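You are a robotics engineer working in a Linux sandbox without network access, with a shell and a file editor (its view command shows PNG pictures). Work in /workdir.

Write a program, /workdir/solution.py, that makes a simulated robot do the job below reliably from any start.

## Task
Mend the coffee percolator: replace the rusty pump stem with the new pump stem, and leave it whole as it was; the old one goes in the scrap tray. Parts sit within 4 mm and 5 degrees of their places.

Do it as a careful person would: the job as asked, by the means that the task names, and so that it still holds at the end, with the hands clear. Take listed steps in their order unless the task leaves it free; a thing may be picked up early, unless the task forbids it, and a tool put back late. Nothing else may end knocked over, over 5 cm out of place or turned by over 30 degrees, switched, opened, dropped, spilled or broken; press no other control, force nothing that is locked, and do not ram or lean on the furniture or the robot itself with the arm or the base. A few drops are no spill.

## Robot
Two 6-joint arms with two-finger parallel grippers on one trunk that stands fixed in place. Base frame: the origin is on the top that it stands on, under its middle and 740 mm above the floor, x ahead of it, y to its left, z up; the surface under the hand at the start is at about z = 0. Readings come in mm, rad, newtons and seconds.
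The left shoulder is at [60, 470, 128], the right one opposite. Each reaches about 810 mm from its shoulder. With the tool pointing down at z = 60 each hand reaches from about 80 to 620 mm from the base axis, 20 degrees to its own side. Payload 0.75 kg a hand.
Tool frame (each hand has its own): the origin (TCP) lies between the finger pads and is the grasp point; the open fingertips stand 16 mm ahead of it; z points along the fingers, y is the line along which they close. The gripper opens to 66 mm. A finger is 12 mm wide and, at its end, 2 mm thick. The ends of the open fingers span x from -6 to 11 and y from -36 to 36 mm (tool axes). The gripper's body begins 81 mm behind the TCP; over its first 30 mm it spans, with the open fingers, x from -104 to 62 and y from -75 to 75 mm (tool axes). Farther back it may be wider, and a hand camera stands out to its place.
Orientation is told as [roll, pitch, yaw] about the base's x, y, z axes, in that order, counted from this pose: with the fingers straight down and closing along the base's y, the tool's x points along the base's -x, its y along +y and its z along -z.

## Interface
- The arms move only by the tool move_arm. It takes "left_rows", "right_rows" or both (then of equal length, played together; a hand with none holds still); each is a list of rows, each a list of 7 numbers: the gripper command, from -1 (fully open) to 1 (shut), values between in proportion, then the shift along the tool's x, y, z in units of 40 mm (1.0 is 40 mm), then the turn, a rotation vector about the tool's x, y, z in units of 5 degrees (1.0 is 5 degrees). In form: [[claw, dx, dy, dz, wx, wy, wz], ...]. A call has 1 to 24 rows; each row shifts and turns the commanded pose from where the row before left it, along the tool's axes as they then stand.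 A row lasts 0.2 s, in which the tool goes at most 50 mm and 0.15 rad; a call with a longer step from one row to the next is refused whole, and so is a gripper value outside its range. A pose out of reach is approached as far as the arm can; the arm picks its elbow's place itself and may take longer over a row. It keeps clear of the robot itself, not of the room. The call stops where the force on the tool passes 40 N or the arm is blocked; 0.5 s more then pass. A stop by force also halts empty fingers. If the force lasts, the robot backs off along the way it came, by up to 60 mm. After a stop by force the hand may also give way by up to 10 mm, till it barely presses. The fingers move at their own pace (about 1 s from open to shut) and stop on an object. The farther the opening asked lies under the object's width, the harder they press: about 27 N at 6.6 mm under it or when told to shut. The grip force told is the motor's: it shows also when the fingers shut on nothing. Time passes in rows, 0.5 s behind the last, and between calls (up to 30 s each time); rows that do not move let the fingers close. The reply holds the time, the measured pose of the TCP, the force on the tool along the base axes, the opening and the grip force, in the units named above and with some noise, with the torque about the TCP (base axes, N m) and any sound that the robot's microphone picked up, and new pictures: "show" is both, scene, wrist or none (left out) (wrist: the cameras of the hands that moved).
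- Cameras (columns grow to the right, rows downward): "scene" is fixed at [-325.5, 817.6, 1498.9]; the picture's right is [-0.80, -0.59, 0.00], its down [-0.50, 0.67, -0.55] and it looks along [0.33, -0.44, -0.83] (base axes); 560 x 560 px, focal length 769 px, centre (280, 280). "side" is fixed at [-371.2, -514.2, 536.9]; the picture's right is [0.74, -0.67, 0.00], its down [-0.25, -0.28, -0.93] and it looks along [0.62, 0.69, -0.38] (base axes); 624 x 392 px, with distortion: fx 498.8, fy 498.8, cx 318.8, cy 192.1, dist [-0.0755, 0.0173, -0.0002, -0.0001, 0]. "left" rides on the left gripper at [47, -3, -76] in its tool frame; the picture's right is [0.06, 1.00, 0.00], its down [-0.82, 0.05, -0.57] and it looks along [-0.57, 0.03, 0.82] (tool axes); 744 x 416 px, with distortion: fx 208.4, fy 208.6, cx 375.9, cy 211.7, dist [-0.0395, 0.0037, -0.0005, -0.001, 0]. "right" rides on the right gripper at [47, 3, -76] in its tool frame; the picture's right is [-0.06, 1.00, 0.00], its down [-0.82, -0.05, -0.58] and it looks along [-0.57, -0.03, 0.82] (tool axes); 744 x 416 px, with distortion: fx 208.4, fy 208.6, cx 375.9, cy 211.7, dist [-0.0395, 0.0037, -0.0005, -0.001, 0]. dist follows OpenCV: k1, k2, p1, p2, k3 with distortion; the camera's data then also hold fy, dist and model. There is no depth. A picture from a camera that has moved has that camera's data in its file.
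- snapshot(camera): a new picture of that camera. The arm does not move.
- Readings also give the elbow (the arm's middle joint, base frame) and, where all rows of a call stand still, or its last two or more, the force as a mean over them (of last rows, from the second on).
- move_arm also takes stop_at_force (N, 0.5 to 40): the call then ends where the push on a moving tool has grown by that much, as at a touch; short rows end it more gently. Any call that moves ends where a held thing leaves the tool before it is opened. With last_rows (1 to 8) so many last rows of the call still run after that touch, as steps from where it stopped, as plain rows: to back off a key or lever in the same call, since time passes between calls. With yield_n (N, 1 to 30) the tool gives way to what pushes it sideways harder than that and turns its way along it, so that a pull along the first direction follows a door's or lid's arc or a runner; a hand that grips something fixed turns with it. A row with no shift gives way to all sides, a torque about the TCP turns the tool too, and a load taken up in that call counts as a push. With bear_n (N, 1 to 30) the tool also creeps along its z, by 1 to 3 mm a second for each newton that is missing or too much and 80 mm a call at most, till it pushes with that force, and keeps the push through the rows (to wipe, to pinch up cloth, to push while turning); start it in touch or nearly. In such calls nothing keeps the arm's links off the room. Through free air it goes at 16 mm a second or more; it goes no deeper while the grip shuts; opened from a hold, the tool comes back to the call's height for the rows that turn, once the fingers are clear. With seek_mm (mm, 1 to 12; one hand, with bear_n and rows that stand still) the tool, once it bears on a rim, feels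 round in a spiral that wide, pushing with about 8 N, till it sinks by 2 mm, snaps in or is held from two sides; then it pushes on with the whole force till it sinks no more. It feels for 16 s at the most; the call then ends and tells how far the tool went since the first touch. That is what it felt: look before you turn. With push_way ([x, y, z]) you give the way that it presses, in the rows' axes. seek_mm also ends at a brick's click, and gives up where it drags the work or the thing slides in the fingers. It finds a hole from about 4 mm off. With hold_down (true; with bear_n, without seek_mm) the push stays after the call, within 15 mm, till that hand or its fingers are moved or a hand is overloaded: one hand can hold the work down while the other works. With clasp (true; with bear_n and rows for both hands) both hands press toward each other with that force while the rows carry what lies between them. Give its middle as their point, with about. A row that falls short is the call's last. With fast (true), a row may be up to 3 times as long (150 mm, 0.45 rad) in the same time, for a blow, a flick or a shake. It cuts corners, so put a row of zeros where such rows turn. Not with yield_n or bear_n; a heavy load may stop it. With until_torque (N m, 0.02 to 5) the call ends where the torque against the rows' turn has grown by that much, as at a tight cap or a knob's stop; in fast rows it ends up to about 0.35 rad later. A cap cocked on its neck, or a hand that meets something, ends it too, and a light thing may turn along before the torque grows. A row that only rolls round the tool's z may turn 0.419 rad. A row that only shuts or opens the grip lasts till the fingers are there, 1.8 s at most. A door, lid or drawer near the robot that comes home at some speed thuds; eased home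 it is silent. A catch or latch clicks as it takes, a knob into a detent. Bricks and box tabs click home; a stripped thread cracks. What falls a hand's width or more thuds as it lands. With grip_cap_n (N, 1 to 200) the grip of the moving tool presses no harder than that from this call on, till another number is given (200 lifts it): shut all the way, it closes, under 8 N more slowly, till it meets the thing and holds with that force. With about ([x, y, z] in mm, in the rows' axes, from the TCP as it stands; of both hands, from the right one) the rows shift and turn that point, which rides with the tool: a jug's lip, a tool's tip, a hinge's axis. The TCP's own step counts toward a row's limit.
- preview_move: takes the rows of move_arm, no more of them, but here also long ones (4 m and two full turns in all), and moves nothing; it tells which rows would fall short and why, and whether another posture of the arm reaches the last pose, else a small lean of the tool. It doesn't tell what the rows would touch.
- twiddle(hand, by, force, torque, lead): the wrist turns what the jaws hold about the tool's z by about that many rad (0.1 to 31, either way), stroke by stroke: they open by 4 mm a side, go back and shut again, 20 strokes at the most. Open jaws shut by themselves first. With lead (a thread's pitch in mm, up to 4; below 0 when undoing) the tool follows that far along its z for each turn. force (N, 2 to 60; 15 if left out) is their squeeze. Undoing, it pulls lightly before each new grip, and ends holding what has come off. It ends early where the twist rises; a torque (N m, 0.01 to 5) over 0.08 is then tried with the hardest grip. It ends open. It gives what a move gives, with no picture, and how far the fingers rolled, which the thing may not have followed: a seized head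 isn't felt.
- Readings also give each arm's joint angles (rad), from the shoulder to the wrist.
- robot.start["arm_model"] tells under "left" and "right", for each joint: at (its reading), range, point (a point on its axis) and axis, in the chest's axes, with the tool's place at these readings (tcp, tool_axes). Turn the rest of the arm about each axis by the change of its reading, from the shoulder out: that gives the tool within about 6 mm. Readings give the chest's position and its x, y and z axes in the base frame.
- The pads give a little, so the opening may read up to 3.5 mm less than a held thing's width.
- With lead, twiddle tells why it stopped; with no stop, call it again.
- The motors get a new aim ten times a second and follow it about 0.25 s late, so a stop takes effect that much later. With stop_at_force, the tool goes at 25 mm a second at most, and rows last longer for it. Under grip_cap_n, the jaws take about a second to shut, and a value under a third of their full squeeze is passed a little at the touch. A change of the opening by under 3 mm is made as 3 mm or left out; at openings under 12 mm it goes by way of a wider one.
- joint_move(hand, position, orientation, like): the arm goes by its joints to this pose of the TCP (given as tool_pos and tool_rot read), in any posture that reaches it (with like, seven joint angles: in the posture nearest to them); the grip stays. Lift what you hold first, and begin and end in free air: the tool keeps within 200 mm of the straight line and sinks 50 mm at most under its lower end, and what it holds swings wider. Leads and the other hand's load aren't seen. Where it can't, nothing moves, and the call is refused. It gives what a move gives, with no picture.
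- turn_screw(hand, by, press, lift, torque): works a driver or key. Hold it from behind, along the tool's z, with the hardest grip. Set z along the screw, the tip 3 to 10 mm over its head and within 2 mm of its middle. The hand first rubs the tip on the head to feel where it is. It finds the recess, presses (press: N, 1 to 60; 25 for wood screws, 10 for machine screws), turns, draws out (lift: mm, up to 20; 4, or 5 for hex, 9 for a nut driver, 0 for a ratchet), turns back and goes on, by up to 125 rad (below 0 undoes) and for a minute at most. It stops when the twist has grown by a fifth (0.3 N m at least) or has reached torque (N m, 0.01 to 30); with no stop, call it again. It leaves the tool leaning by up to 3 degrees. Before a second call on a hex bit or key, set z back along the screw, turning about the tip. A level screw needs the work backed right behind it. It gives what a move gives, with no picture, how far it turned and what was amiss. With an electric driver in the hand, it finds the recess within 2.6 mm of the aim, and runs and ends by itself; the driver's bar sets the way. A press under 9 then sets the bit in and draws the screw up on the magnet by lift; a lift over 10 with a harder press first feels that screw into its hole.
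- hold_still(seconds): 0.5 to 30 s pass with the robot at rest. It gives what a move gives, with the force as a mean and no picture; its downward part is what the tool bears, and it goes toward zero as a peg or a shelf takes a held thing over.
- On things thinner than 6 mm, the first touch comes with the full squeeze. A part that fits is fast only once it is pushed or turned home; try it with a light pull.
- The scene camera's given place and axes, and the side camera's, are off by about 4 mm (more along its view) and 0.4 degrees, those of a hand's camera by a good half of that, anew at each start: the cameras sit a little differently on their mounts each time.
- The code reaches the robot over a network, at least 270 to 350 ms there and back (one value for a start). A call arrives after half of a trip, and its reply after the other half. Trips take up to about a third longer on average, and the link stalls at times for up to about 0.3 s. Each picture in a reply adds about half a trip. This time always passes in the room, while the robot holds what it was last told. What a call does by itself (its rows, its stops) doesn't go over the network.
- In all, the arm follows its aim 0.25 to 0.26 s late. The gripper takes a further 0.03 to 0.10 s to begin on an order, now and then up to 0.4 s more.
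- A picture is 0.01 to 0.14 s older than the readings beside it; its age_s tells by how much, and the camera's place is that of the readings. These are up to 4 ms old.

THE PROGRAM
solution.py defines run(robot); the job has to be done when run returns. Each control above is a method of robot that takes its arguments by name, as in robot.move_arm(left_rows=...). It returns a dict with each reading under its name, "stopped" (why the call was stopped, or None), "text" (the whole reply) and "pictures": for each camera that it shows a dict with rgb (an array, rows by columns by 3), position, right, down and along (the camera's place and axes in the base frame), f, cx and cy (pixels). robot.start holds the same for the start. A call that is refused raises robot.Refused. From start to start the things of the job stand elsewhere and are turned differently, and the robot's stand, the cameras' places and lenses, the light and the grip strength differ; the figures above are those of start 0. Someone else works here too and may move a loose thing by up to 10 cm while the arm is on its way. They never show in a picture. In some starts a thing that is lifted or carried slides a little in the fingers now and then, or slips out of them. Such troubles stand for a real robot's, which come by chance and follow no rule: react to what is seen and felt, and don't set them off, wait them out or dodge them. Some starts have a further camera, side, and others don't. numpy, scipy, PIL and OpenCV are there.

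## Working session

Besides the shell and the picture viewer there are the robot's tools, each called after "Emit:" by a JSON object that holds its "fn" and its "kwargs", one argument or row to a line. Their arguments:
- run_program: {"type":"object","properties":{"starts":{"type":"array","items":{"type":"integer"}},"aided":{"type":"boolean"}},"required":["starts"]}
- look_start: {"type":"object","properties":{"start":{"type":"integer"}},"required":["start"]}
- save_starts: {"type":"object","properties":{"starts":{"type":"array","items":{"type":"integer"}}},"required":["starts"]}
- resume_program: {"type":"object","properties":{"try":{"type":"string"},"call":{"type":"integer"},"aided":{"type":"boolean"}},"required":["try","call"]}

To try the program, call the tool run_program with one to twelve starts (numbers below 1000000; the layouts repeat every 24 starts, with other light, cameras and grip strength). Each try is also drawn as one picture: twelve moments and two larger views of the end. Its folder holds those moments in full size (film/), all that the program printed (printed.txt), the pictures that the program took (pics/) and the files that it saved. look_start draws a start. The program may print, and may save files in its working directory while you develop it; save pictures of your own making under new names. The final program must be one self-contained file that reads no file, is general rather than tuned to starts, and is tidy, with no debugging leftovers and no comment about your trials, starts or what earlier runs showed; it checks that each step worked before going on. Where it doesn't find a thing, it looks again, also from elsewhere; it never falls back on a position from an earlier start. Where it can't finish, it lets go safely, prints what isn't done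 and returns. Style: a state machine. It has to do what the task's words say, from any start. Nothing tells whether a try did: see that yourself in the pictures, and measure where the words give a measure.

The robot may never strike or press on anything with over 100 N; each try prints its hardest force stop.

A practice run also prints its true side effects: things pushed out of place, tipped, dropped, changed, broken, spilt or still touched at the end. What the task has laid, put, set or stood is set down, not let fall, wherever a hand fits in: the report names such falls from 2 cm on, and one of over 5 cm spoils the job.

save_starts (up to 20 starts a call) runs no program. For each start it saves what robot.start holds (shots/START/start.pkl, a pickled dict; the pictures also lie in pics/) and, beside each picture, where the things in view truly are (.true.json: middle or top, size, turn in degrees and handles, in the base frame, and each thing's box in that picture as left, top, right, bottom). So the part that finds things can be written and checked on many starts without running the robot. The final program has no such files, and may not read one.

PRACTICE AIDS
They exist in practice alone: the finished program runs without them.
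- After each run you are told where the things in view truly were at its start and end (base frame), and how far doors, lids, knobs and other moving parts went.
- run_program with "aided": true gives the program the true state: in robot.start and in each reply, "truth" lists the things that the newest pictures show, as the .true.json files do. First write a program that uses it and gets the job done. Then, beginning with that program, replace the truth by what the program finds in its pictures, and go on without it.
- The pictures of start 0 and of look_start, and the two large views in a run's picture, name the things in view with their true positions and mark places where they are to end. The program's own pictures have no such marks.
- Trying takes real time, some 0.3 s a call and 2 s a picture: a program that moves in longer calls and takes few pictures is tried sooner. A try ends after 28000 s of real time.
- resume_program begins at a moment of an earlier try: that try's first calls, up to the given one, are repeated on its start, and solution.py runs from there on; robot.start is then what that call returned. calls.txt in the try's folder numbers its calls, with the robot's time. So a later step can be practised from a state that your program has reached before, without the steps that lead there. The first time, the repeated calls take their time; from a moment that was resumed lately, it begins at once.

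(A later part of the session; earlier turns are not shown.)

```bash
cd /workdir && grep -n "Trouble\|>>" runs/011_start1/log.txt | head -30; grep -n -B14 -A45 "Trouble at TAKE" runs/011_start1/log.txt | cut -c1-250
```

```text
1:>> SURVEY  left tilt 10 spot None
5:>> SEARCH pot left tilt 10 spot None
9:>> SEARCH scrap tray left tilt 10 spot None
13:>> SEARCH new stem left tilt 10 spot None
18:>> TAKE lid right tilt 10 spot [ 230. -300.    0.]
35:>> PARK lid right tilt 10 spot [ 230. -300.    0.]
44:>> TAKE spreader right tilt 10 spot [ 300. -420.    0.]
61:>> PARK spreader right tilt 10 spot [ 300. -420.    0.]
70:>> TAKE basket right tilt 10 spot [360.   0.   0.]
87:Trouble at TAKE: the right arm stopped in row 6 (right hand): the held thing left the tool; the commanded pose is now the measured one
88:>> RECOVER basket right tilt 10 spot [360.   0.   0.]
93:>> SEARCH basket right tilt 10 spot [360.   0.   0.]
99:>> TAKE basket left tilt 10 spot [310.  90.   0.]
121:>> PARK basket left tilt 10 spot [320.  90.   0.]
130:>> TAKE rusty stem left tilt 14 spot [320.  90.   0.]
147:>> SCRAP rusty stem left tilt 14 spot [320.  90.   0.]
151:Trouble at SCRAP: the scrap tray is not where it was
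152:>> RECOVER rusty stem left tilt 14 spot [320.  90.   0.]
157:>> SEARCH scrap tray left tilt 14 spot [320.  90.   0.]
161:>> SCRAP rusty stem left tilt 14 spot [320.  90.   0.]
165:Trouble at SCRAP: the scrap tray is not where it was
166:>> RECOVER rusty stem left tilt 14 spot [320.  90.   0.]
171:>> SEARCH scrap tray left tilt 14 spot [320.  90.   0.]
175:>> SCRAP rusty stem left tilt 14 spot [320.  90.   0.]
179:Trouble at SCRAP: the scrap tray is not where it was
180:>> RECOVER rusty stem left tilt 14 spot [320.  90.   0.]
184:>> SEARCH scrap tray left tilt 14 spot [320.  90.   0.]
188:>> SCRAP rusty stem left tilt 14 spot [320.  90.   0.]
192:Trouble at SCRAP: the scrap tray is not where it was
193:>> RECOVER rusty stem left tilt 14 spot [320.  90.   0.]
73-   #020 pic22 BASKET r20 g1 sup 0.96 n 182 h 163 foot [146.  -74.3  56.2] d [ 0.1 -0.9  0.3] lean [-0.1 -0.1]
74-  c53 t111.8 r n4 tcp [146.2 -72.5 144.1] lag [2.2 1.7 3.8] F [1.  0.8 6.1] w 35.0 skew [-1.5 -2. ]
75-   #021 pic23 POT r10 g1 sup 0.86 n 130 h 0 foot [145.6 -73.7  -4.3] d [-0.4 -0.4 -0.1] lean [0. 0.]
76-   #022 pic23 BASKET r10 g1 sup 0.94 n 154 h 158 foot [145.8 -74.5  55.8] d [ 0.1  0.  -0.2] lean [-0.2 -0.1]
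77-  c55 t114.8 r n3 tcp [145.4 -73.3 119.3] lag [1.7 3.1 4.1] F [0.6 2.1 5.5] w 35.0 skew [-1.5 -2. ]
78-   #023 pic24 POT r10 g1 sup 0.87 n 116 h 0 foot [146.1 -73.8  -3.9] d [ 0.5 -0.2  0.4] lean [-0.1  0.1]
79-   #024 pic24 BASKET r10 g1 sup 0.92 n 141 h 142 foot [145.9 -74.5  56.2] d [-0.1  0.1 -0. ] lean [-0.1 -0.2]
80-  c57 t117.6 r n2 tcp [144.8 -75.5 105.6] lag [0.6 2.1 3.3] F [0.7 2.6 5. ] w 35.0 skew [-1.6 -2.1]
81-  c58 t118.7 r n1 tcp [145.1 -74.6 100.5] lag [-0.1  2.1  4.3] F [-0.8  1.7  5.2] w 35.0 skew [-1.6 -2.1]
82-  c59 t119.7 r n1 tcp [145.4 -74.6  95.8] lag [-0.6  2.1  3.3] F [-0.5  2.5  5.6] w 35.0 skew [-1.6 -2.1]
83-  c60 t121.4 r n2 tcp [145.9 -74.9  95.2] lag [-0.1  1.8  2.7] F [-0.8  3.7  6.3] w 16.5 skew [-1.6 -2.1]
84-   !! move_arm ['stopped in row 6 (right hand): the held thing left the tool; the commanded pose is now the measured one']
85-  c61 t124.0 r n8 tcp [146.5 -77.9 154.6] lag [0. 0. 0.] F [ 2.9 10.   3.3] w 0.0 skew [-1.6 -2.1]
86-   TRUE [('percopot', [142, -75, 63], 0), ('pumpstem', [347, -188, 59], 0), ('coffebask', [141, -69, 80], 0), ('percolid', [229, -291, 25], 0), ('rustystem', [141, -69, 63], 0), ('scraptray', [161, 190, 15], 0)]
87:Trouble at TAKE: the right arm stopped in row 6 (right hand): the held thing left the tool; the commanded pose is now the measured one
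88->> RECOVER basket right tilt 10 spot [360.   0.   0.]
89-  c62 t125.2 r n2 tcp [146.5 -77.9 154.5] lag [ 0.   0.  -0.1] F [0.5 5.1 2.5] w 0.0 skew [-1.6 -2.1]
90-  c63 t127.1 r n2 tcp [146.3 -79.  154.5] lag [-0.2 -1.1 -0.1] F [-1.2 -3.  -2. ] w 32.0 skew [-1.6 -2.1]
91-  c64 t128.8 r n4 tcp [146.5 -78.1 199.5] lag [  0.   -0.2 -10.5] F [ 0.9  1.1 -6.7] w 32.0 skew [-1.6 -2.1]
92-   TRUE [('percopot', [142, -75, 63], 0), ('pumpstem', [347, -188, 59], 0), ('coffebask', [141, -69, 80], 0), ('percolid', [229, -291, 25], 0), ('rustystem', [141, -69, 63], 0), ('scraptray', [161, 190, 15], 0)]
93->> SEARCH basket right tilt 10 spot [360.   0.   0.]
94-  c65 t130.5 r n4 tcp [ 136.6 -125.6  257.5] lag [-2.3  2.4 -2.5] F [ 2.4 12.4  7. ] w 66.0 skew [-1.6 -2.1]
95-   #025 pic25 BASKET r130 g1 sup 0.62 n 122 h 34 foot [158.5 -44.1   1.4] d [11.5 34.6  5.3] lean [ 9.7 -1.5]
96-   #026 pic25 POT r20 g1 sup 0.89 n 178 h 0 foot [144.5 -71.7  -4.4] d [-1.3  1.9 -0.5] lean [-0. -0.]
97-   #027 pic25 BASKET r36 g325 sup 0.78 n 153 h 126 foot [145.1 -73.7  56.6] d [ 0.6 -2.   1. ] lean [ 0.1 -0.8]
98-   TRUE [('percopot', [142, -75, 63], 0), ('pumpstem', [347, -188, 59], 0), ('coffebask', [141, -69, 80], 0), ('percolid', [229, -291, 25], 0), ('rustystem', [141, -69, 63], 0), ('scraptray', [161, 190, 15], 0)]
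99->> TAKE basket left tilt 10 spot [310.  90.   0.]
100-  c67 t144.0 r n13 tcp [ 288.8 -471.2  313. ] lag [-1.4 -1.1 -5.1] F [-5.3  0.  -9.3] w 66.0 skew [-1.4 -1.4]
101-  c68 t148.5 l n18 tcp [144.9 -74.  161.6] lag [-0.4  1.2 -9.9] F [  3.9 -24.6   4.2] w 34.0 skew [0. 0.]
102-   #028 pic26 POT r50 g1 sup 0.90 n 117 h 0 foot [132.3 -58.3   4.5] d [-12.3  13.4   4.5] lean [ 3.9 -0.5]
103-   #029 pic26 BASKET r20 g1 sup 0.95 n 172 h 168 foot [143.5 -61.6  64.1] d [-0.  -0.1 -0.7] lean [0.1 0.3]
104-  c70 t152.0 l n2 tcp [142.  -62.9 149.1] lag [ -2.2  -0.3 -11.7] F [  3.7 -23.4   4. ] w 34.0 skew [-3.8 -1.1]
105-   #030 pic27 POT r10 g1 sup 0.91 n 135 h 0 foot [142.9 -60.2   4.7] d [-0.  -0.6  0.9] lean [0.1 0.1]
106-   #031 pic27 BASKET r10 g1 sup 0.95 n 154 h 152 foot [143.8 -62.   64.9] d [-0.   0.  -0.1] lean [0.  0.3]
107-  c72 t155.0 l n3 tcp [142.9 -61.2 125.8] lag [ -3.3   0.4 -13. ] F [  4.1 -21.6   2.1] w 34.0 skew [-3.9 -1. ]
108-   #032 pic28 POT r10 g1 sup 0.93 n 124 h 0 foot [143.4 -60.5   4.8] d [ 0.2 -0.6  0.1] lean [-0.   0.1]
109-   #033 pic28 BASKET r10 g1 sup 0.93 n 138 h 135 foot [143.9 -62.2  64.8] d [ 0.  -0.  -0.2] lean [0.  0.2]
110-  c74 t157.8 l n2 tcp [144.  -62.4 119.6] lag [-2.5  0.2 -7.4] F [  3.5 -14.6   3.2] w 34.0 skew [-3.8 -0.8]
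111-  c75 t158.8 l n1 tcp [143.8 -61.3 111.6] lag [-2.7  0.9 -6.5] F [  2.5 -13.9   2.3] w 34.0 skew [-3.8 -0.8]
112-  c76 t159.9 l n1 tcp [143.6 -62.3 109.2] lag [-3.   0.7 -4. ] F [  2.5 -11.2   3.4] w 34.0 skew [-3.8 -0.8]
113-  c77 t161.0 l n1 tcp [143.6 -61.8 106.2] lag [-3.3  1.  -3.3] F [  2.  -10.    3.4] w 34.0 skew [-3.8 -0.8]
114-  c78 t162.1 l n1 tcp [143.8 -62.2 106.1] lag [-3.5  0.8 -2.1] F [-0.3 -5.1  2.4] w 34.0 skew [-3.8 -0.8]
115-  c79 t163.2 l n1 tcp [144.  -62.3 106. ] lag [-3.4  0.6 -0.9] F [ 1.3 -2.   3.7] w 34.0 skew [-3.8 -0.8]
116-  c80 t164.2 l n1 tcp [144.  -62.1 104.4] lag [-3.4  0.6 -1.4] F [ 0.8 -7.9  3.3] w 34.0 skew [-3.8 -0.8]
117-  c81 t165.8 l n2 tcp [144.3 -61.9 103.7] lag [-3.1  0.8 -2.1] F [-1.2  2.4  1. ] w 16.5 skew [-3.8 -0.8]
118-  c82 t168.1 l n7 tcp [144.7 -61.5 188. ] lag [ -2.7   1.2 -11.6] F [-1.2  8.2 -8.1] w 16.5 skew [-3.8 -0.8]
119-   #034 pic29 BASKET r4 g1 sup 0.96 n 109 h 93 foot [144.5 -61.5 149.7] d [ 0.1 -0.6  0.7] lean [ 0.6 -0.6]
120-   TRUE [('percopot', [142, -75, 63], 0), ('pumpstem', [347, -188, 59], 0), ('coffebask', [142, -69, 165], 1), ('coffespre', [301, -418, 8], 0), ('percolid', [229, -291, 25], 0), ('rustystem', [141, -68, 63], 0), ('scraptray', [161, 190, 15], 0)]
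121->> PARK basket left tilt 10 spot [320.  90.   0.]
122-  c84 t173.4 l n15 tcp [318.1  90.3  81.1] lag [-1.5 -0.1  2.3] F [ 1.5 -2.7  3.8] w 16.5 skew [-3.8 -0.8]
123-   !! move_arm ['stopped in row 16 (left hand): the force on the to']
124-  c85 t177.6 l n19 tcp [320.   88.   41.1] lag [ 0.4 -2.4  0. ] F [-1.7  2.2 -2. ] w 16.5 skew [-3.8 -0.8]
125-touch basket -2.5
126-  c86 t179.1 l n2 tcp [319.1  88.5  41.2] lag [-0.5 -1.9  0.1] F [-2.7  4.4 -0.5] w 32.3 skew [-3.8 -0.8]
127-  c87 t181.0 l n5 tcp [316.6  92.3  86.2] lag [ -3.    1.9 -11.1] F [ 0.  -1.2 -7.8] w 32.3 skew [-3.8 -0.8]
128-   #035 pic30 BASKET r14 g1 sup 0.97 n 155 h 149 foot [319.6  87.8   2.6] d [-0.9  0.6 -2.3] lean [-0.2 -0. ]
129-   TRUE [('percopot', [142, -75, 63], 0), ('pumpstem', [347, -188, 59], 0), ('coffebask', [318, 82, 20], 0), ('percolid', [229, -291, 25], 0), ('rustystem', [141, -68, 63], 0), ('scraptray', [161, 190, 15], 0)]
130->> TAKE rusty stem left tilt 14 spot [320.  90.   0.]
131-  c89 t186.0 l n12 tcp [143.  -61.4 190. ] lag [-0.3 -1.2  8.2] F [-0.7 -2.8  6. ] w 32.3 skew [-3.8 -0.8]
132-   #036 pic31 POT r50 g1 sup 0.96 n 151 h 0 foot [143.  -59.3   4. ] d [-0.3  0.8 -0.8] lean [ 0.1 -0.1]
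```

```bash
cd /workdir && ls runs/011_start4 runs/011_start12 | grep -v pkl; tail -4 runs/011_start4/log.txt runs/011_start12/log.txt | cut -c1-200; free -g; nproc; sed -n 147,165p runs/011_start1/log.txt | cut -c1-200 | grep -v TRUE; grep -n -B3 "Trouble at SCRAP" runs/011_start5/log.txt | grep -v TRUE| cut -c1-200
```

```text
runs/011_start12:
log.txt
pics
printed.txt
solution.py

runs/011_start4:
log.txt
pics
printed.txt
solution.py
               total        used        free      shared  buff/cache   available
Mem:               3           0           2           0           0           3
Swap:              0           0           0
2
>> SCRAP rusty stem left tilt 14 spot [320.  90.   0.]
  c101 t207.9 l n14 tcp [119.6 276.6 255. ] lag [-1.8 -0.3 -1.7] F [ 0.7 -6.6  4.7] w 8.2 skew [-3.7 -0.8]
   #043 pic35 STEM r4 g1 sup 0.94 n 95 h 0 foot [121.  276.2 157.4] d [ 0.2 -0.2 -0.4] lean [-0.9  0.7]
Trouble at SCRAP: the scrap tray is not where it was
>> RECOVER rusty stem left tilt 14 spot [320.  90.   0.]
  c103 t210.7 l n2 tcp [119.3 277.4 254.2] lag [-2.1  0.5 -2.5] F [ 1.4 -6.8  3.4] w 8.2 skew [-3.7 -0.8]
  c104 t211.8 l n1 tcp [119.3 277.5 254. ] lag [-2.1  0.6 -3.1] F [ 0.6 -6.1  3.1] w 8.2 skew [-3.7 -0.8]
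   #044 pic36 STEM r4 g1 sup 0.97 n 97 h 0 foot [120.7 277.1 156.9] d [ 0.3 -0.2 -0.3] lean [-0.9  0.6]
>> SEARCH scrap tray left tilt 14 spot [320.  90.   0.]
  c106 t214.5 l n2 tcp [129.9 241.4 252.1] lag [-4.6  3.2 -4.9] F [-2.4  6.2 -5.5] w 8.2 skew [-3.7 -0.8]
   #045 pic37 STEM r4 g1 sup 0.97 n 98 h 0 foot [129.5 245.9 155.7] d [ 0.4 -0.2 -0.4] lean [ 0.4 -2.8]
>> SCRAP rusty stem left tilt 14 spot [320.  90.   0.]
  c108 t217.2 l n2 tcp [130.3 277.8 255.4] lag [-4.1 -1.7 -1.6] F [ 1.9 -5.3  4.8] w 8.2 skew [-3.7 -0.8]
   #046 pic38 STEM r4 g1 sup 0.95 n 96 h 0 foot [131.2 277.4 157.9] d [ 0.5 -0.1 -0.4] lean [-0.6  0.7]
Trouble at SCRAP: the scrap tray is not where it was
114-  c80 t166.6 l n13 tcp [ 85.3 305.3 248.1] lag [ 2.7 -1.5 -7.5] F [ 0.5 -5.5  4.5] w 8.1 skew [-0.8 -1.9]
115-   #034 pic31 STEM r4 g1 sup 0.94 n 85 h 0 foot [ 88.4 305.9 151.9] d [ 0.  -0.1 -0.3] lean [-1.9 -0.1]
117:Trouble at SCRAP: the scrap tray is not where it was
--
128-  c87 t174.8 l n1 tcp [ 87.4 299.3 245.4] lag [  2.5   1.1 -10.3] F [ 0.6  3.9 -7.8] w 8.1 skew [-0.8 -1.9]
129-   #037 pic34 STEM r4 g1 sup 0.97 n 87 h 0 foot [ 90.4 299.4 150.1] d [ 0.  -0.1 -0.3] lean [-1.8 -0.2]
131:Trouble at SCRAP: the scrap tray is not where it was
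--
142-  c94 t183.2 l n1 tcp [ 87.8 296.3 250.8] lag [ 2.7 -1.5 -5. ] F [ 1.9 -6.9  5.2] w 8.1 skew [-0.8 -1.9]
143-   #040 pic37 STEM r4 g1 sup 0.99 n 89 h 0 foot [ 91.3 296.3 154.9] d [-0.  -0.1 -0.3] lean [-2.   0.1]
145:Trouble at SCRAP: the scrap tray is not where it wastail: option used in invalid context -- 4
```

```bash
cd /workdir && grep -n -B12 -A40 "Trouble at FIT" runs/011_start10/log.txt | grep -v TRUE | cut -c1-220 | head -90; grep -n -B22 -A22 "Trouble at FIT" runs/011_start2/log.txt | cut -c1-220
```

```text
225-  c163 t297.7 l n2 tcp [124.  238.7  20.1] lag [ 13.3 -12.   -3.1] F [ 0.7 -0.3  5.4] w 18.3 skew [ 1.2 -0.4]
226-  c164 t301.0 l n12 tcp [116.5 248.4 168.7] lag [  5.8  -2.3 -12.9] F [ 1.3 -0.6 -7.8] w 18.3 skew [ 1.2 -0.4]
227-   #060 pic51 SPREADER r4 g1 sup 0.96 n 97 h 124 foot [116.  248.8 149.1] d [-0.5 -0.   0.2] lean [ 0.1 -0.5]
229->> FIT spreader left tilt 18 spot [430. 510.   0.]
230-  c166 t315.8 l n9 tcp [194.7  60.1 183.3] lag [ 2.5 -0.5  1.9] F [-3.6 11.3 -5.2] w 18.3 skew [ 1.3 -0.5]
231-   #061 pic52 SPREADER r4 g1 sup 0.91 n 91 h 122 foot [196.3  60.5 162.3] d [-0.  0. -0.] lean [-2.5  1.2]
232-   #062 pic52 POT r25 g1 sup 1.00 n 49 h 0 foot [192.2  61.6  -3. ] d [ 0.3 -0.2 -0.2] lean [-0. -0.]
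233-  c168 t319.4 l n5 tcp [241.2  74.3 184.3] lag [ 3.4 -1.3  2.9] F [-5.3 11.1 -4.8] w 18.3 skew [ 1.3 -0.5]
234-   #063 pic53 SPREADER r4 g1 sup 0.92 n 92 h 123 foot [241.8  74.8 163.2] d [-0.1  0.   0. ] lean [-2.4  1.2]
235-   #064 pic53 POT r25 g1 sup 0.71 n 51 h 0 foot [191.8  63.3  -3.2] d [-0.1  1.5 -0.3] lean [-0. -0.]
237:Trouble at FIT: the pot is not where it was
238->> RECOVER spreader left tilt 18 spot [430. 510.   0.]
239-  c170 t322.0 l n2 tcp [241.3  73.9 184.7] lag [ 3.5 -1.7  3.3] F [-3.9  6.4 -2.3] w 18.3 skew [ 1.3 -0.5]
240-   #065 pic54 SPREADER r4 g1 sup 0.92 n 92 h 123 foot [242.   74.6 163.5] d [-0.1  0.   0. ] lean [-2.4  1.2]
242->> SEARCH pot left tilt 18 spot [430. 510.   0.]
243-  c172 t324.6 l n2 tcp [194.2  80.4 181.9] lag [ 4.3 -1.7  0.5] F [-3.9 11.5 -4.8] w 18.3 skew [ 1.3 -0.5]
244-   #066 pic55 SPREADER r4 g1 sup 0.98 n 98 h 121 foot [194.3  83.9 160.9] d [-0.  -0.  -0.1] lean [-0.3 -5.9]
245-   #067 pic55 POT r130 g1 sup 0.36 n 36 h 0 foot [57.4 77.4 -1. ] d [-134.4   15.6    1.8] lean [2.1 2. ]
246-  c174 t330.6 l n15 tcp [284.5 471.  311.6] lag [-5.7  0.9 -6.5] F [-5.7 -0.3 -9.1] w 18.3 skew [ 0.8 -0.2]
247-   #068 pic58 SPREADER r4 g1 sup 0.88 n 88 h 122 foot [281.6 470.1 290.9] d [ 0.  -0.  -0.1] lean [5.4 2.3]
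248-  c179 t338.2 l n12 tcp [194.1  73.8 182.4] lag [ 6.6 -0.6  0.9] F [-2.8 11.1 -4.1] w 18.3 skew [ 1.3 -0.5]
249-   #069 pic60 SPREADER r4 g1 sup 0.90 n 90 h 122 foot [194.2  75.2 161.9] d [-0. -0. -0.] lean [-0.3 -6.1]
250-   #070 pic60 POT r130 g1 sup 0.98 n 42 h 0 foot [192.5  61.4  -2.6] d [3.3 7.4 0.2] lean [-0.2 -0.1]
251-  c181 t341.8 l n3 tcp [259.3 132.3 180. ] lag [ 6.3 -4.3 -1.4] F [  7.5 -12.9   3.6] w 18.3 skew [ 1.3 -0.5]
252-   #071 pic61 SPREADER r4 g1 sup 0.51 n 52 h 48 foot [257.9 135.5 155.9] d [-0.  -0.2 -3.2] lean [ 0.7 -1.1]
253-   #072 pic61 SPREADER r6 g81 sup 0.87 n 90 h 132 foot [258.1 135.8 152.9] d [  0.    0.4 -10.3] lean [ 0.8 -4.5]
254-   #073 pic61 POT r130 g1 sup 0.76 n 64 h 0 foot [194.2  64.1  -4.9] d [-64.8 -52.9  -2. ] lean [-1.2 -2.1]
256->> FIT spreader left tilt 18 spot [430. 510.   0.]
257-  c183 t347.1 l n5 tcp [198.9  62.5 189.1] lag [ 4.4 -0.5  1.5] F [-3.4 12.  -3.2] w 18.1 skew [ 1.3 -0.5]
258-   #074 pic62 SPREADER r4 g1 sup 0.87 n 90 h 132 foot [200.3  62.6 161.6] d [ 0. -0. -0.] lean [-2.8  0.7]
259-   #075 pic62 POT r25 g1 sup 0.98 n 52 h 0 foot [192.3  61.4  -3. ] d [-1.9 -2.7 -0.1] lean [0. 0.]
260-  c185 t350.8 l n5 tcp [244.2  78.2 190.6] lag [ 4.3 -0.4  3. ] F [-4.4 10.2 -3.6] w 18.1 skew [ 1.3 -0.5]
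261-   #076 pic63 SPREADER r4 g1 sup 0.91 n 94 h 132 foot [245.2  78.6 163. ] d [ 0. -0. -0.] lean [-2.8  0.9]
262-   #077 pic63 POT r25 g1 sup 0.76 n 62 h 0 foot [192.1  63.3  -3. ] d [-2.1 -0.8 -0.2] lean [-0. -0.]
263-  c187 t355.1 l n10 tcp [155.7  46.  185.5] lag [ 6.6 -1.4 -2.1] F [-2.1 11.1 -4.2] w 18.1 skew [ 1.3 -0.5]
264-   #078 pic64 SPREADER r4 g1 sup 0.95 n 98 h 133 foot [156.8  46.3 157.9] d [ 0.1 -0.1 -0.1] lean [-3.   0.9]
265-   #079 pic64 POT r25 g1 sup 0.89 n 74 h 0 foot [192.8  59.9  -2.6] d [ 0.7 -3.4  0.2] lean [-0.  0.]
266-  c189 t358.3 l n4 tcp [190.6  56.1 184.3] lag [ 5.9 -6.6 -3.3] F [  3.6 -14.5   2.9] w 18.1 skew [ 1.3 -0.5]
267-  c190 t359.5 l n2 tcp [193.3  60.3 177.1] lag [ 5.6 -5.4  2.2] F [ 1.9 -7.7  3.6] w 18.1 skew [ 1.3 -0.5]
268-  c191 t360.6 l n1 tcp [194.3  58.7 172.9] lag [ 6.4 -5.9  7.2] F [ 0.4 -1.4  5.5] w 18.1 skew [ 1.3 -0.5]
269-  c192 t361.6 l n1 tcp [194.1  59.9 165.7] lag [ 6.9 -5.5  7. ] F [ 0.9 -0.9  4.8] w 18.1 skew [ 1.3 -0.5]
270-  c193 t362.7 l n1 tcp [194.1  59.8 163. ] lag [ 7.5 -5.2  7.7] F [ 0.5 -2.1  5.9] w 18.1 skew [ 1.3 -0.5]
271-  c194 t363.7 l n1 tcp [194.4  59.6 161.4] lag [ 8.4 -5.1  7.3] F [ 0.7 -2.   5.5] w 18.1 skew [ 1.3 -0.5]
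272-   #080 pic65 SPREADER r4 g1 sup 0.95 n 98 h 131 foot [193.9  60.5 133.6] d [-0.   0.1  0.1] lean [0.2 0.6]
273-   #081 pic65 POT r4 g1 sup 0.96 n 71 h 0 foot [192.1  61.7  -2.8] d [-0.3  0.   0. ] lean [ 0. -0.]
274-  c196 t366.1 l n1 tcp [194.1  58.9 155. ] lag [ 9.1 -5.5  8.1] F [ 0.7 -2.   4.5] w 18.1 skew [ 1.3 -0.5]
275-  c197 t367.2 l n1 tcp [193.3  59.1 151. ] lag [ 9.1 -5.8  8.2] F [ 0.8 -1.5  5.2] w 18.1 skew [ 1.3 -0.5]
276-  c198 t368.2 l n1 tcp [193.   59.5 148.7] lag [ 8.9 -5.7  7.3] F [ 1.2 -1.8  4.3] w 18.1 skew [ 1.3 -0.5]
277-  c199 t370.0 l n5 tcp [193.9  57.9 135. ] lag [ 9.8 -7.3  6.6] F [ 0.4 -2.2  5. ] w 18.1 skew [ 1.3 -0.5]
--
299-  c213 t393.8 l n1 tcp [294.2 538.   43.3] lag [ 10.9 -16.  -13.5] F [ 2.2 -0.2  6.9] w 56.1 skew [ 0.8 -0.1]
300-  c214 t394.8 l n1 tcp [294.5 539.7  40. ] lag [ 11.7 -15.1 -13.7] F [ 2.2 -0.2  6.3] w 56.1 skew [ 0.8 -0.1]
301-  c215 t396.5 l n2 tcp [294.2 539.5  39.6] lag [ 11.4 -15.3 -14.1] F [ 0.8 -0.8  6.3] w 27.7 skew [ 0.8 -0.1]
302-  c216 t399.5 l n11 tcp [283.  547.3 174.6] lag [  0.2  -7.5 -24.3] F [ 1.  -1.1 -9.1] w 27.7 skew [ 0.8 -0.1]
303-   #087 pic70 LID r4 g1 sup 1.00 n 100 h 0 foot [281.3 547.2 136.6] d [0.2 0.8 0.4] lean [1.  0.3]
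305->> FIT lid left tilt 10 spot [430. 510.   0.]
306-  c218 t405.9 l n21 tcp [199.   57.3 197.8] lag [ 6.8 -3.  -0.7] F [-3.4 12.3 -6.7] w 27.7 skew [ 1.4 -0.5]
307-  c219 t407.7 l n5 tcp [243.   71.3 200.3] lag [ 5.4 -4.5  1.8] F [-6.2 12.  -6.8] w 27.7 skew [ 1.4 -0.5]
308-   #088 pic71 LID r4 g1 sup 0.99 n 99 h 0 foot [244.7  70.9 162.2] d [0.  0.  0.1] lean [-2.7  1.9]
309-   #089 pic71 POT r25 g1 sup 0.67 n 45 h 0 foot [191.8  62.8  -2.7] d [-0.1  1.3  0.3] lean [-0. -0.]
311:Trouble at FIT: the pot is not where it was
312->> RECOVER lid left tilt 10 spot [430. 510.   0.]
313-  c221 t410.4 l n2 tcp [243.2  70.8 200.8] lag [ 5.6 -5.   2.3] F [-5.8  9.7 -6.1] w 27.7 skew [ 1.4 -0.5]
314-   #090 pic72 LID r4 g1 sup 0.99 n 99 h 0 foot [244.9  70.5 162.5] d [0.  0.  0.1] lean [-2.6  2. ]
316->> SEARCH pot left tilt 10 spot [430. 510.   0.]
317-  c223 t412.9 l n2 tcp [194.2  78.6 194.1] lag [ 6.4 -9.8 -4.3] F [  4.3 -14.    2.7] w 27.7 skew [ 1.4 -0.5]
318-   #091 pic73 LID r4 g1 sup 1.00 n 100 h 0 foot [196.   78.8 155.2] d [ 0.1  0.1 -0.1] lean [-2.7  2.3]
319-   #092 pic73 POT r130 g1 sup 0.23 n 18 h 0 foot [275.7 142.   -1. ] d [83.8 80.5  2.1] lean [-2.3  0.6]
320-  c225 t418.6 l n14 tcp [284.2 470.3 301.4] lag [ -6.    0.2 -16.7] F [ -5.1  -0.2 -10.3] w 27.7 skew [ 0.8 -0.1]
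321-   #093 pic76 LID r4 g1 sup 1.00 n 100 h 0 foot [285.6 468.2 263.5] d [-0.1 -0.   0. ] lean [-3.  3.]
322-  c230 t426.0 l n12 tcp [192.8  79.5 194.8] lag [ 7.4 -1.6 -3.7] F [-2.6 10.5 -6.3] w 27.7 skew [ 1.4 -0.5]
323-   #094 pic78 LID r4 g1 sup 1.00 n 102 h 0 foot [194.9  77.4 154.4] d [-0.   0.4 -2.8] lean [-2.8  2.3]
324-   #095 pic78 POT r130 g1 sup 0.00 n 0 h 0 foot [189.2  54.   -3. ] d [0. 0. 0.] lean [0. 0.]
325-  c232 t430.7 l n10 tcp [401.  347.3 195.2] lag [ 0.5 -3.9 -6.2] F [-9.7  3.1 -7.1] w 27.7 skew [1.4 0.4]
326-   #096 pic79 LID r4 g1 sup 1.00 n 102 h 0 foot [401.7 345.4 153.9] d [-0.4  0.1 -2.9] lean [-2.4  2.8]
327-   #097 pic79 POT r130 g1 sup 0.67 n 32 h 0 foot [485.9 282.9  -0.7] d [ 60.4 -54.6  -1. ] lean [ 0.2 -1.2]
328-  c234 t435.2 l n8 tcp [248.9 138.8 199.9] lag [ 2.  -2.7 -1.5] F [-5.1  9.9 -7.4] w 27.7 skew [ 1.4 -0.5]
329-   #098 pic80 LID r4 g1 sup 1.00 n 101 h 0 foot [250.7 137.8 158.9] d [-0.1  0.3 -2.8] lean [-2.8  2.4]
330-   #099 pic80 POT r130 g1 sup 0.65 n 47 h 0 foot [186.1  60.9  -5.3] d [-70.6 -53.8  -2.3] lean [3.6 1.2]
331-  c236 t439.8 l n7 tcp [448.6 263.4 203.8] lag [ 0.7 -1.3  2.5] F [-11.7   6.   -6.9] w 27.7 skew [1.4 0.4]
332-   #100 pic81 LID r4 g1 sup 0.99 n 100 h 0 foot [449.7 261.7 163. ] d [-0.3  0.2 -2.7] lean [-2.4  2.6]
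333-   #101 pic81 POT r130 g1 sup 0.45 n 18 h 0 foot [484.3 155.8   1. ] d [ 13.8 -91.7   0.6] lean [-0.7  1.4]
334-  c238 t444.7 l n10 tcp [289.7 470.6 306.4] lag [ -0.5   0.5 -11.7] F [ 7.5 -0.2  6.5] w 27.7 skew [ 0.8 -0.1]
335-   !! move_arm ['right hand out of reach, approached as far as the arm can: row 5 (row 5: joint 5 at its end (1 is at the shoulder); short by 10.0 mm and 0.017 rad)']
336-  c239 t446.9 r n8 tcp [ 135.5 -482.   280.6] lag [0. 0. 0.] F [-0.4 -0.9  3.8] w 65.7 skew [-1.9  0.5]
338-Trouble at SEARCH: the right arm fell short
339->> RECOVER lid left tilt 10 spot [430. 510.   0.]
340-  c240 t448.1 l n2 tcp [288.8 470.5 305.6] lag [ -1.4   0.4 -12.5] F [ 6.6 -1.4  3. ] w 27.7 skew [ 0.8 -0.1]
341-   #102 pic82 LID r4 g1 sup 1.00 n 101 h 0 foot [289.2 468.2 264.4] d [-0.4 -0.3 -2.7] lean [-2.5  2.9]
343->> SEARCH pot left tilt 10 spot [430. 510.   0.]
221-  c159 t304.8 l n1 tcp [454.9 416.4  24.3] lag [ 17.2 -14.   -5.9] F [1.7 0.8 5.5] w 37.9 skew [ 1.4 -1.5]
222-  c160 t305.9 l n1 tcp [455.6 416.   20.8] lag [ 17.7 -15.   -6.1] F [3.5 0.5 6.1] w 37.9 skew [ 1.4 -1.5]
223-  c161 t307.6 l n2 tcp [455.4 416.4  19.8] lag [ 17.5 -14.6  -7.1] F [-4.2  0.1  3.9] w 18.2 skew [ 1.4 -1.5]
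224-  c162 t310.9 l n12 tcp [444.  426.3 160.6] lag [  6.1  -4.7 -21.1] F [ 0.8 -1.  -8.2] w 18.2 skew [ 1.4 -1.5]
225-   #059 pic50 SPREADER r4 g1 sup 0.94 n 93 h 119 foot [443.2 426.5 140.5] d [ 0.5 -0.9  1.1] lean [ 1.  -0.2]
226-   TRUE [('percopot', [290, 10, 63], 0), ('pumpstem', [297, 15, 63], 0), ('coffebask', [296, 14, 80], 0), ('coffespre', [443, 425, 149], 1), ('percolid', [301, 425, 25], 0), ('rustystem', [388, 226, 63], 0), ('scrapt
227->> FIT spreader left tilt 10 spot [560. 310.   0.]
228-  c164 t317.0 l n18 tcp [304.7  18.4 184.6] lag [ 5.3 -0.4  4. ] F [-7.6 15.6 -6.3] w 18.2 skew [ 1.6 -1.9]
229-   #060 pic51 SPREADER r4 g1 sup 0.92 n 91 h 118 foot [306.2  17.  164.2] d [-0.1  0.   0.1] lean [-2.9  2.6]
230-   #061 pic51 POT r25 g1 sup 0.91 n 79 h 0 foot [299.7  19.5  -1.9] d [ 0.4  0.1 -0.2] lean [ 0. -0.]
231-  c166 t320.1 l n2 tcp [300.4  17.1 167.2] lag [ 5.9 -2.1  2.6] F [-8.9 17.3 -6. ] w 18.2 skew [ 1.6 -1.9]
232-  c167 t321.2 l n1 tcp [302.   14.6 165. ] lag [ 7.6 -5.2  7.8] F [ 0.4 -2.5  6.9] w 18.2 skew [ 1.6 -1.9]
233-  c168 t322.3 l n1 tcp [301.1  17.5 152.2] lag [ 8.4 -5.7  1.2] F [ 4.2 -9.9  5.1] w 18.2 skew [ 1.6 -1.9]
234-   #062 pic52 SPREADER r4 g1 sup 0.93 n 92 h 118 foot [301.   18.4 131.2] d [-0.1  0.1  0.3] lean [-0.1 -0.4]
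235-   #063 pic52 POT r4 g1 sup 0.89 n 102 h 0 foot [299.4  19.7  -1.7] d [-0.3  0.2 -0. ] lean [ 0. -0.]
236-  c170 t324.8 l n1 tcp [301.   17.5 147.6] lag [ 9.3 -5.7  2.1] F [ 4.4 -7.6  5.3] w 18.2 skew [ 1.6 -1.9]
237-  c171 t325.9 l n1 tcp [300.7  18.4 142.7] lag [10.  -5.2  0.7] F [ 5.1 -9.9  4.4] w 18.2 skew [ 1.6 -1.9]
238-  c172 t327.0 l n1 tcp [300.6  18.5 142.5] lag [10.5 -4.6  0.5] F [ 0.5  0.8 -0.4] w 18.2 skew [ 1.6 -1.9]
239-  c173 t328.1 l n1 tcp [300.3  18.3 142.5] lag [10.7 -4.2  0.5] F [ 0.8  0.2 -0.2] w 18.2 skew [ 1.6 -1.9]
240-   !! move_arm ['stopped in row 3 (left hand): the force on the too']
241-  c174 t329.5 l n5 tcp [300.2  18.3 141.7] lag [10.6 -4.2  0. ] F [-2.3  5.2 -3.7] w 18.2 skew [ 1.6 -1.9]
242-   TRUE [('percopot', [290, 10, 63], 0), ('pumpstem', [297, 15, 63], 0), ('coffebask', [296, 14, 80], 0), ('coffespre', [296, 15, 130], 0), ('percolid', [301, 425, 25], 0), ('rustystem', [388, 226, 63], 0), ('scraptr
243:Trouble at FIT: the spreader did not find the stem
244->> RECOVER spreader left tilt 10 spot [560. 310.   0.]
245-  c175 t330.9 l n2 tcp [300.2  18.2 141.8] lag [10.6 -4.3  0.1] F [-2.4  4.6 -2.7] w 18.2 skew [ 1.6 -1.9]
246-  c176 t332.4 l n3 tcp [297.9  19.8 171.2] lag [ 8.3 -2.7 -9.1] F [-1.3  2.6 -6.2] w 18.2 skew [ 1.6 -1.9]
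247-   #064 pic53 SPREADER r4 g1 sup 0.84 n 84 h 118 foot [297.6  20.4 152.7] d [-0.   0.1  0.1] lean [ 0.4 -0.9]
248-   TRUE [('percopot', [290, 10, 63], 0), ('pumpstem', [297, 15, 63], 0), ('coffebask', [296, 14, 80], 0), ('coffespre', [294, 17, 162], 1), ('percolid', [301, 425, 25], 0), ('rustystem', [388, 226, 63], 0), ('scraptr
249->> FIT spreader left tilt 10 spot [560. 310.   0.]
250-  c178 t338.1 l n1 tcp [305.9  13.8 175. ] lag [ 6.4 -5.3 -5.4] F [ 11.4 -21.5   4.2] w 18.2 skew [ 1.6 -1.9]
251-   #065 pic54 SPREADER r4 g1 sup 0.94 n 93 h 118 foot [306.8  13.7 154.2] d [-0.   0.   0.1] lean [-2.6  1.7]
252-   #066 pic54 POT r25 g1 sup 0.88 n 71 h 0 foot [299.8  19.5  -2.1] d [ 0.5 -0.2 -0.4] lean [0. 0.]
253-  c180 t341.7 l n2 tcp [302.   17.2 171.8] lag [ 7.9 -5.9  2.5] F [ 1.3 -4.4  1. ] w 18.2 skew [ 1.6 -1.9]
254-  c181 t343.0 l n1 tcp [300.7  18.4 166.3] lag [ 8.1 -5.3  6.7] F [-3.3  5.1 -0.2] w 18.2 skew [ 1.6 -1.9]
255-  c182 t344.3 l n1 tcp [300.3  18.2 161.4] lag [ 7.7 -4.9  8.8] F [ 0.5 -2.6  5.5] w 18.2 skew [ 1.6 -1.9]
256-  c183 t345.5 l n1 tcp [301.2  17.2 156. ] lag [ 8.3 -5.6  7.9] F [ 2.1 -2.6  5.5] w 18.2 skew [ 1.6 -1.9]
257-   #067 pic55 SPREADER r4 g1 sup 0.93 n 92 h 118 foot [300.9  17.9 134.5] d [-0.1  0.1  0.3] lean [0.1 0.1]
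258-   #068 pic55 POT r4 g1 sup 0.90 n 95 h 0 foot [299.3  19.7  -1.9] d [-0.5  0.3 -0.2] lean [-0.  0.]
259-  c185 t348.8 l n1 tcp [301.2  17.1 148. ] lag [ 9.3 -6.3  7.1] F [ 1.2 -3.6  4.8] w 18.2 skew [ 1.6 -1.9]
260-  c186 t350.1 l n1 tcp [300.5  18.5 142.3] lag [ 9.6 -5.9  5.2] F [ 2.1 -5.2  4.8] w 18.2 skew [ 1.6 -1.9]
261-  c187 t352.1 l n5 tcp [301.2  16.9 132.2] lag [10.3 -7.5  8.1] F [ 1.1 -2.1  5.1] w 18.2 skew [ 1.6 -1.9]
262-  c188 t353.5 l n1 tcp [300.2  19.1 122.4] lag [11.  -7.7  5.2] F [ 2.2 -5.6  4.9] w 18.2 skew [ 1.6 -1.9]
263-  c189 t354.7 l n1 tcp [300.1  19.2 120.9] lag [11.6 -7.7  4.7] F [ 3.3 -5.9  4.4] w 18.2 skew [ 1.6 -1.9]
264-   !! move_arm ['stopped in row 3 (left hand): the force on the too']
265-  c190 t356.6 l n7 tcp [299.8  19.4 119. ] lag [11.3 -7.5  0. ] F [-2.4  3.  -1. ] w 18.2 skew [ 1.6 -1.9]
```

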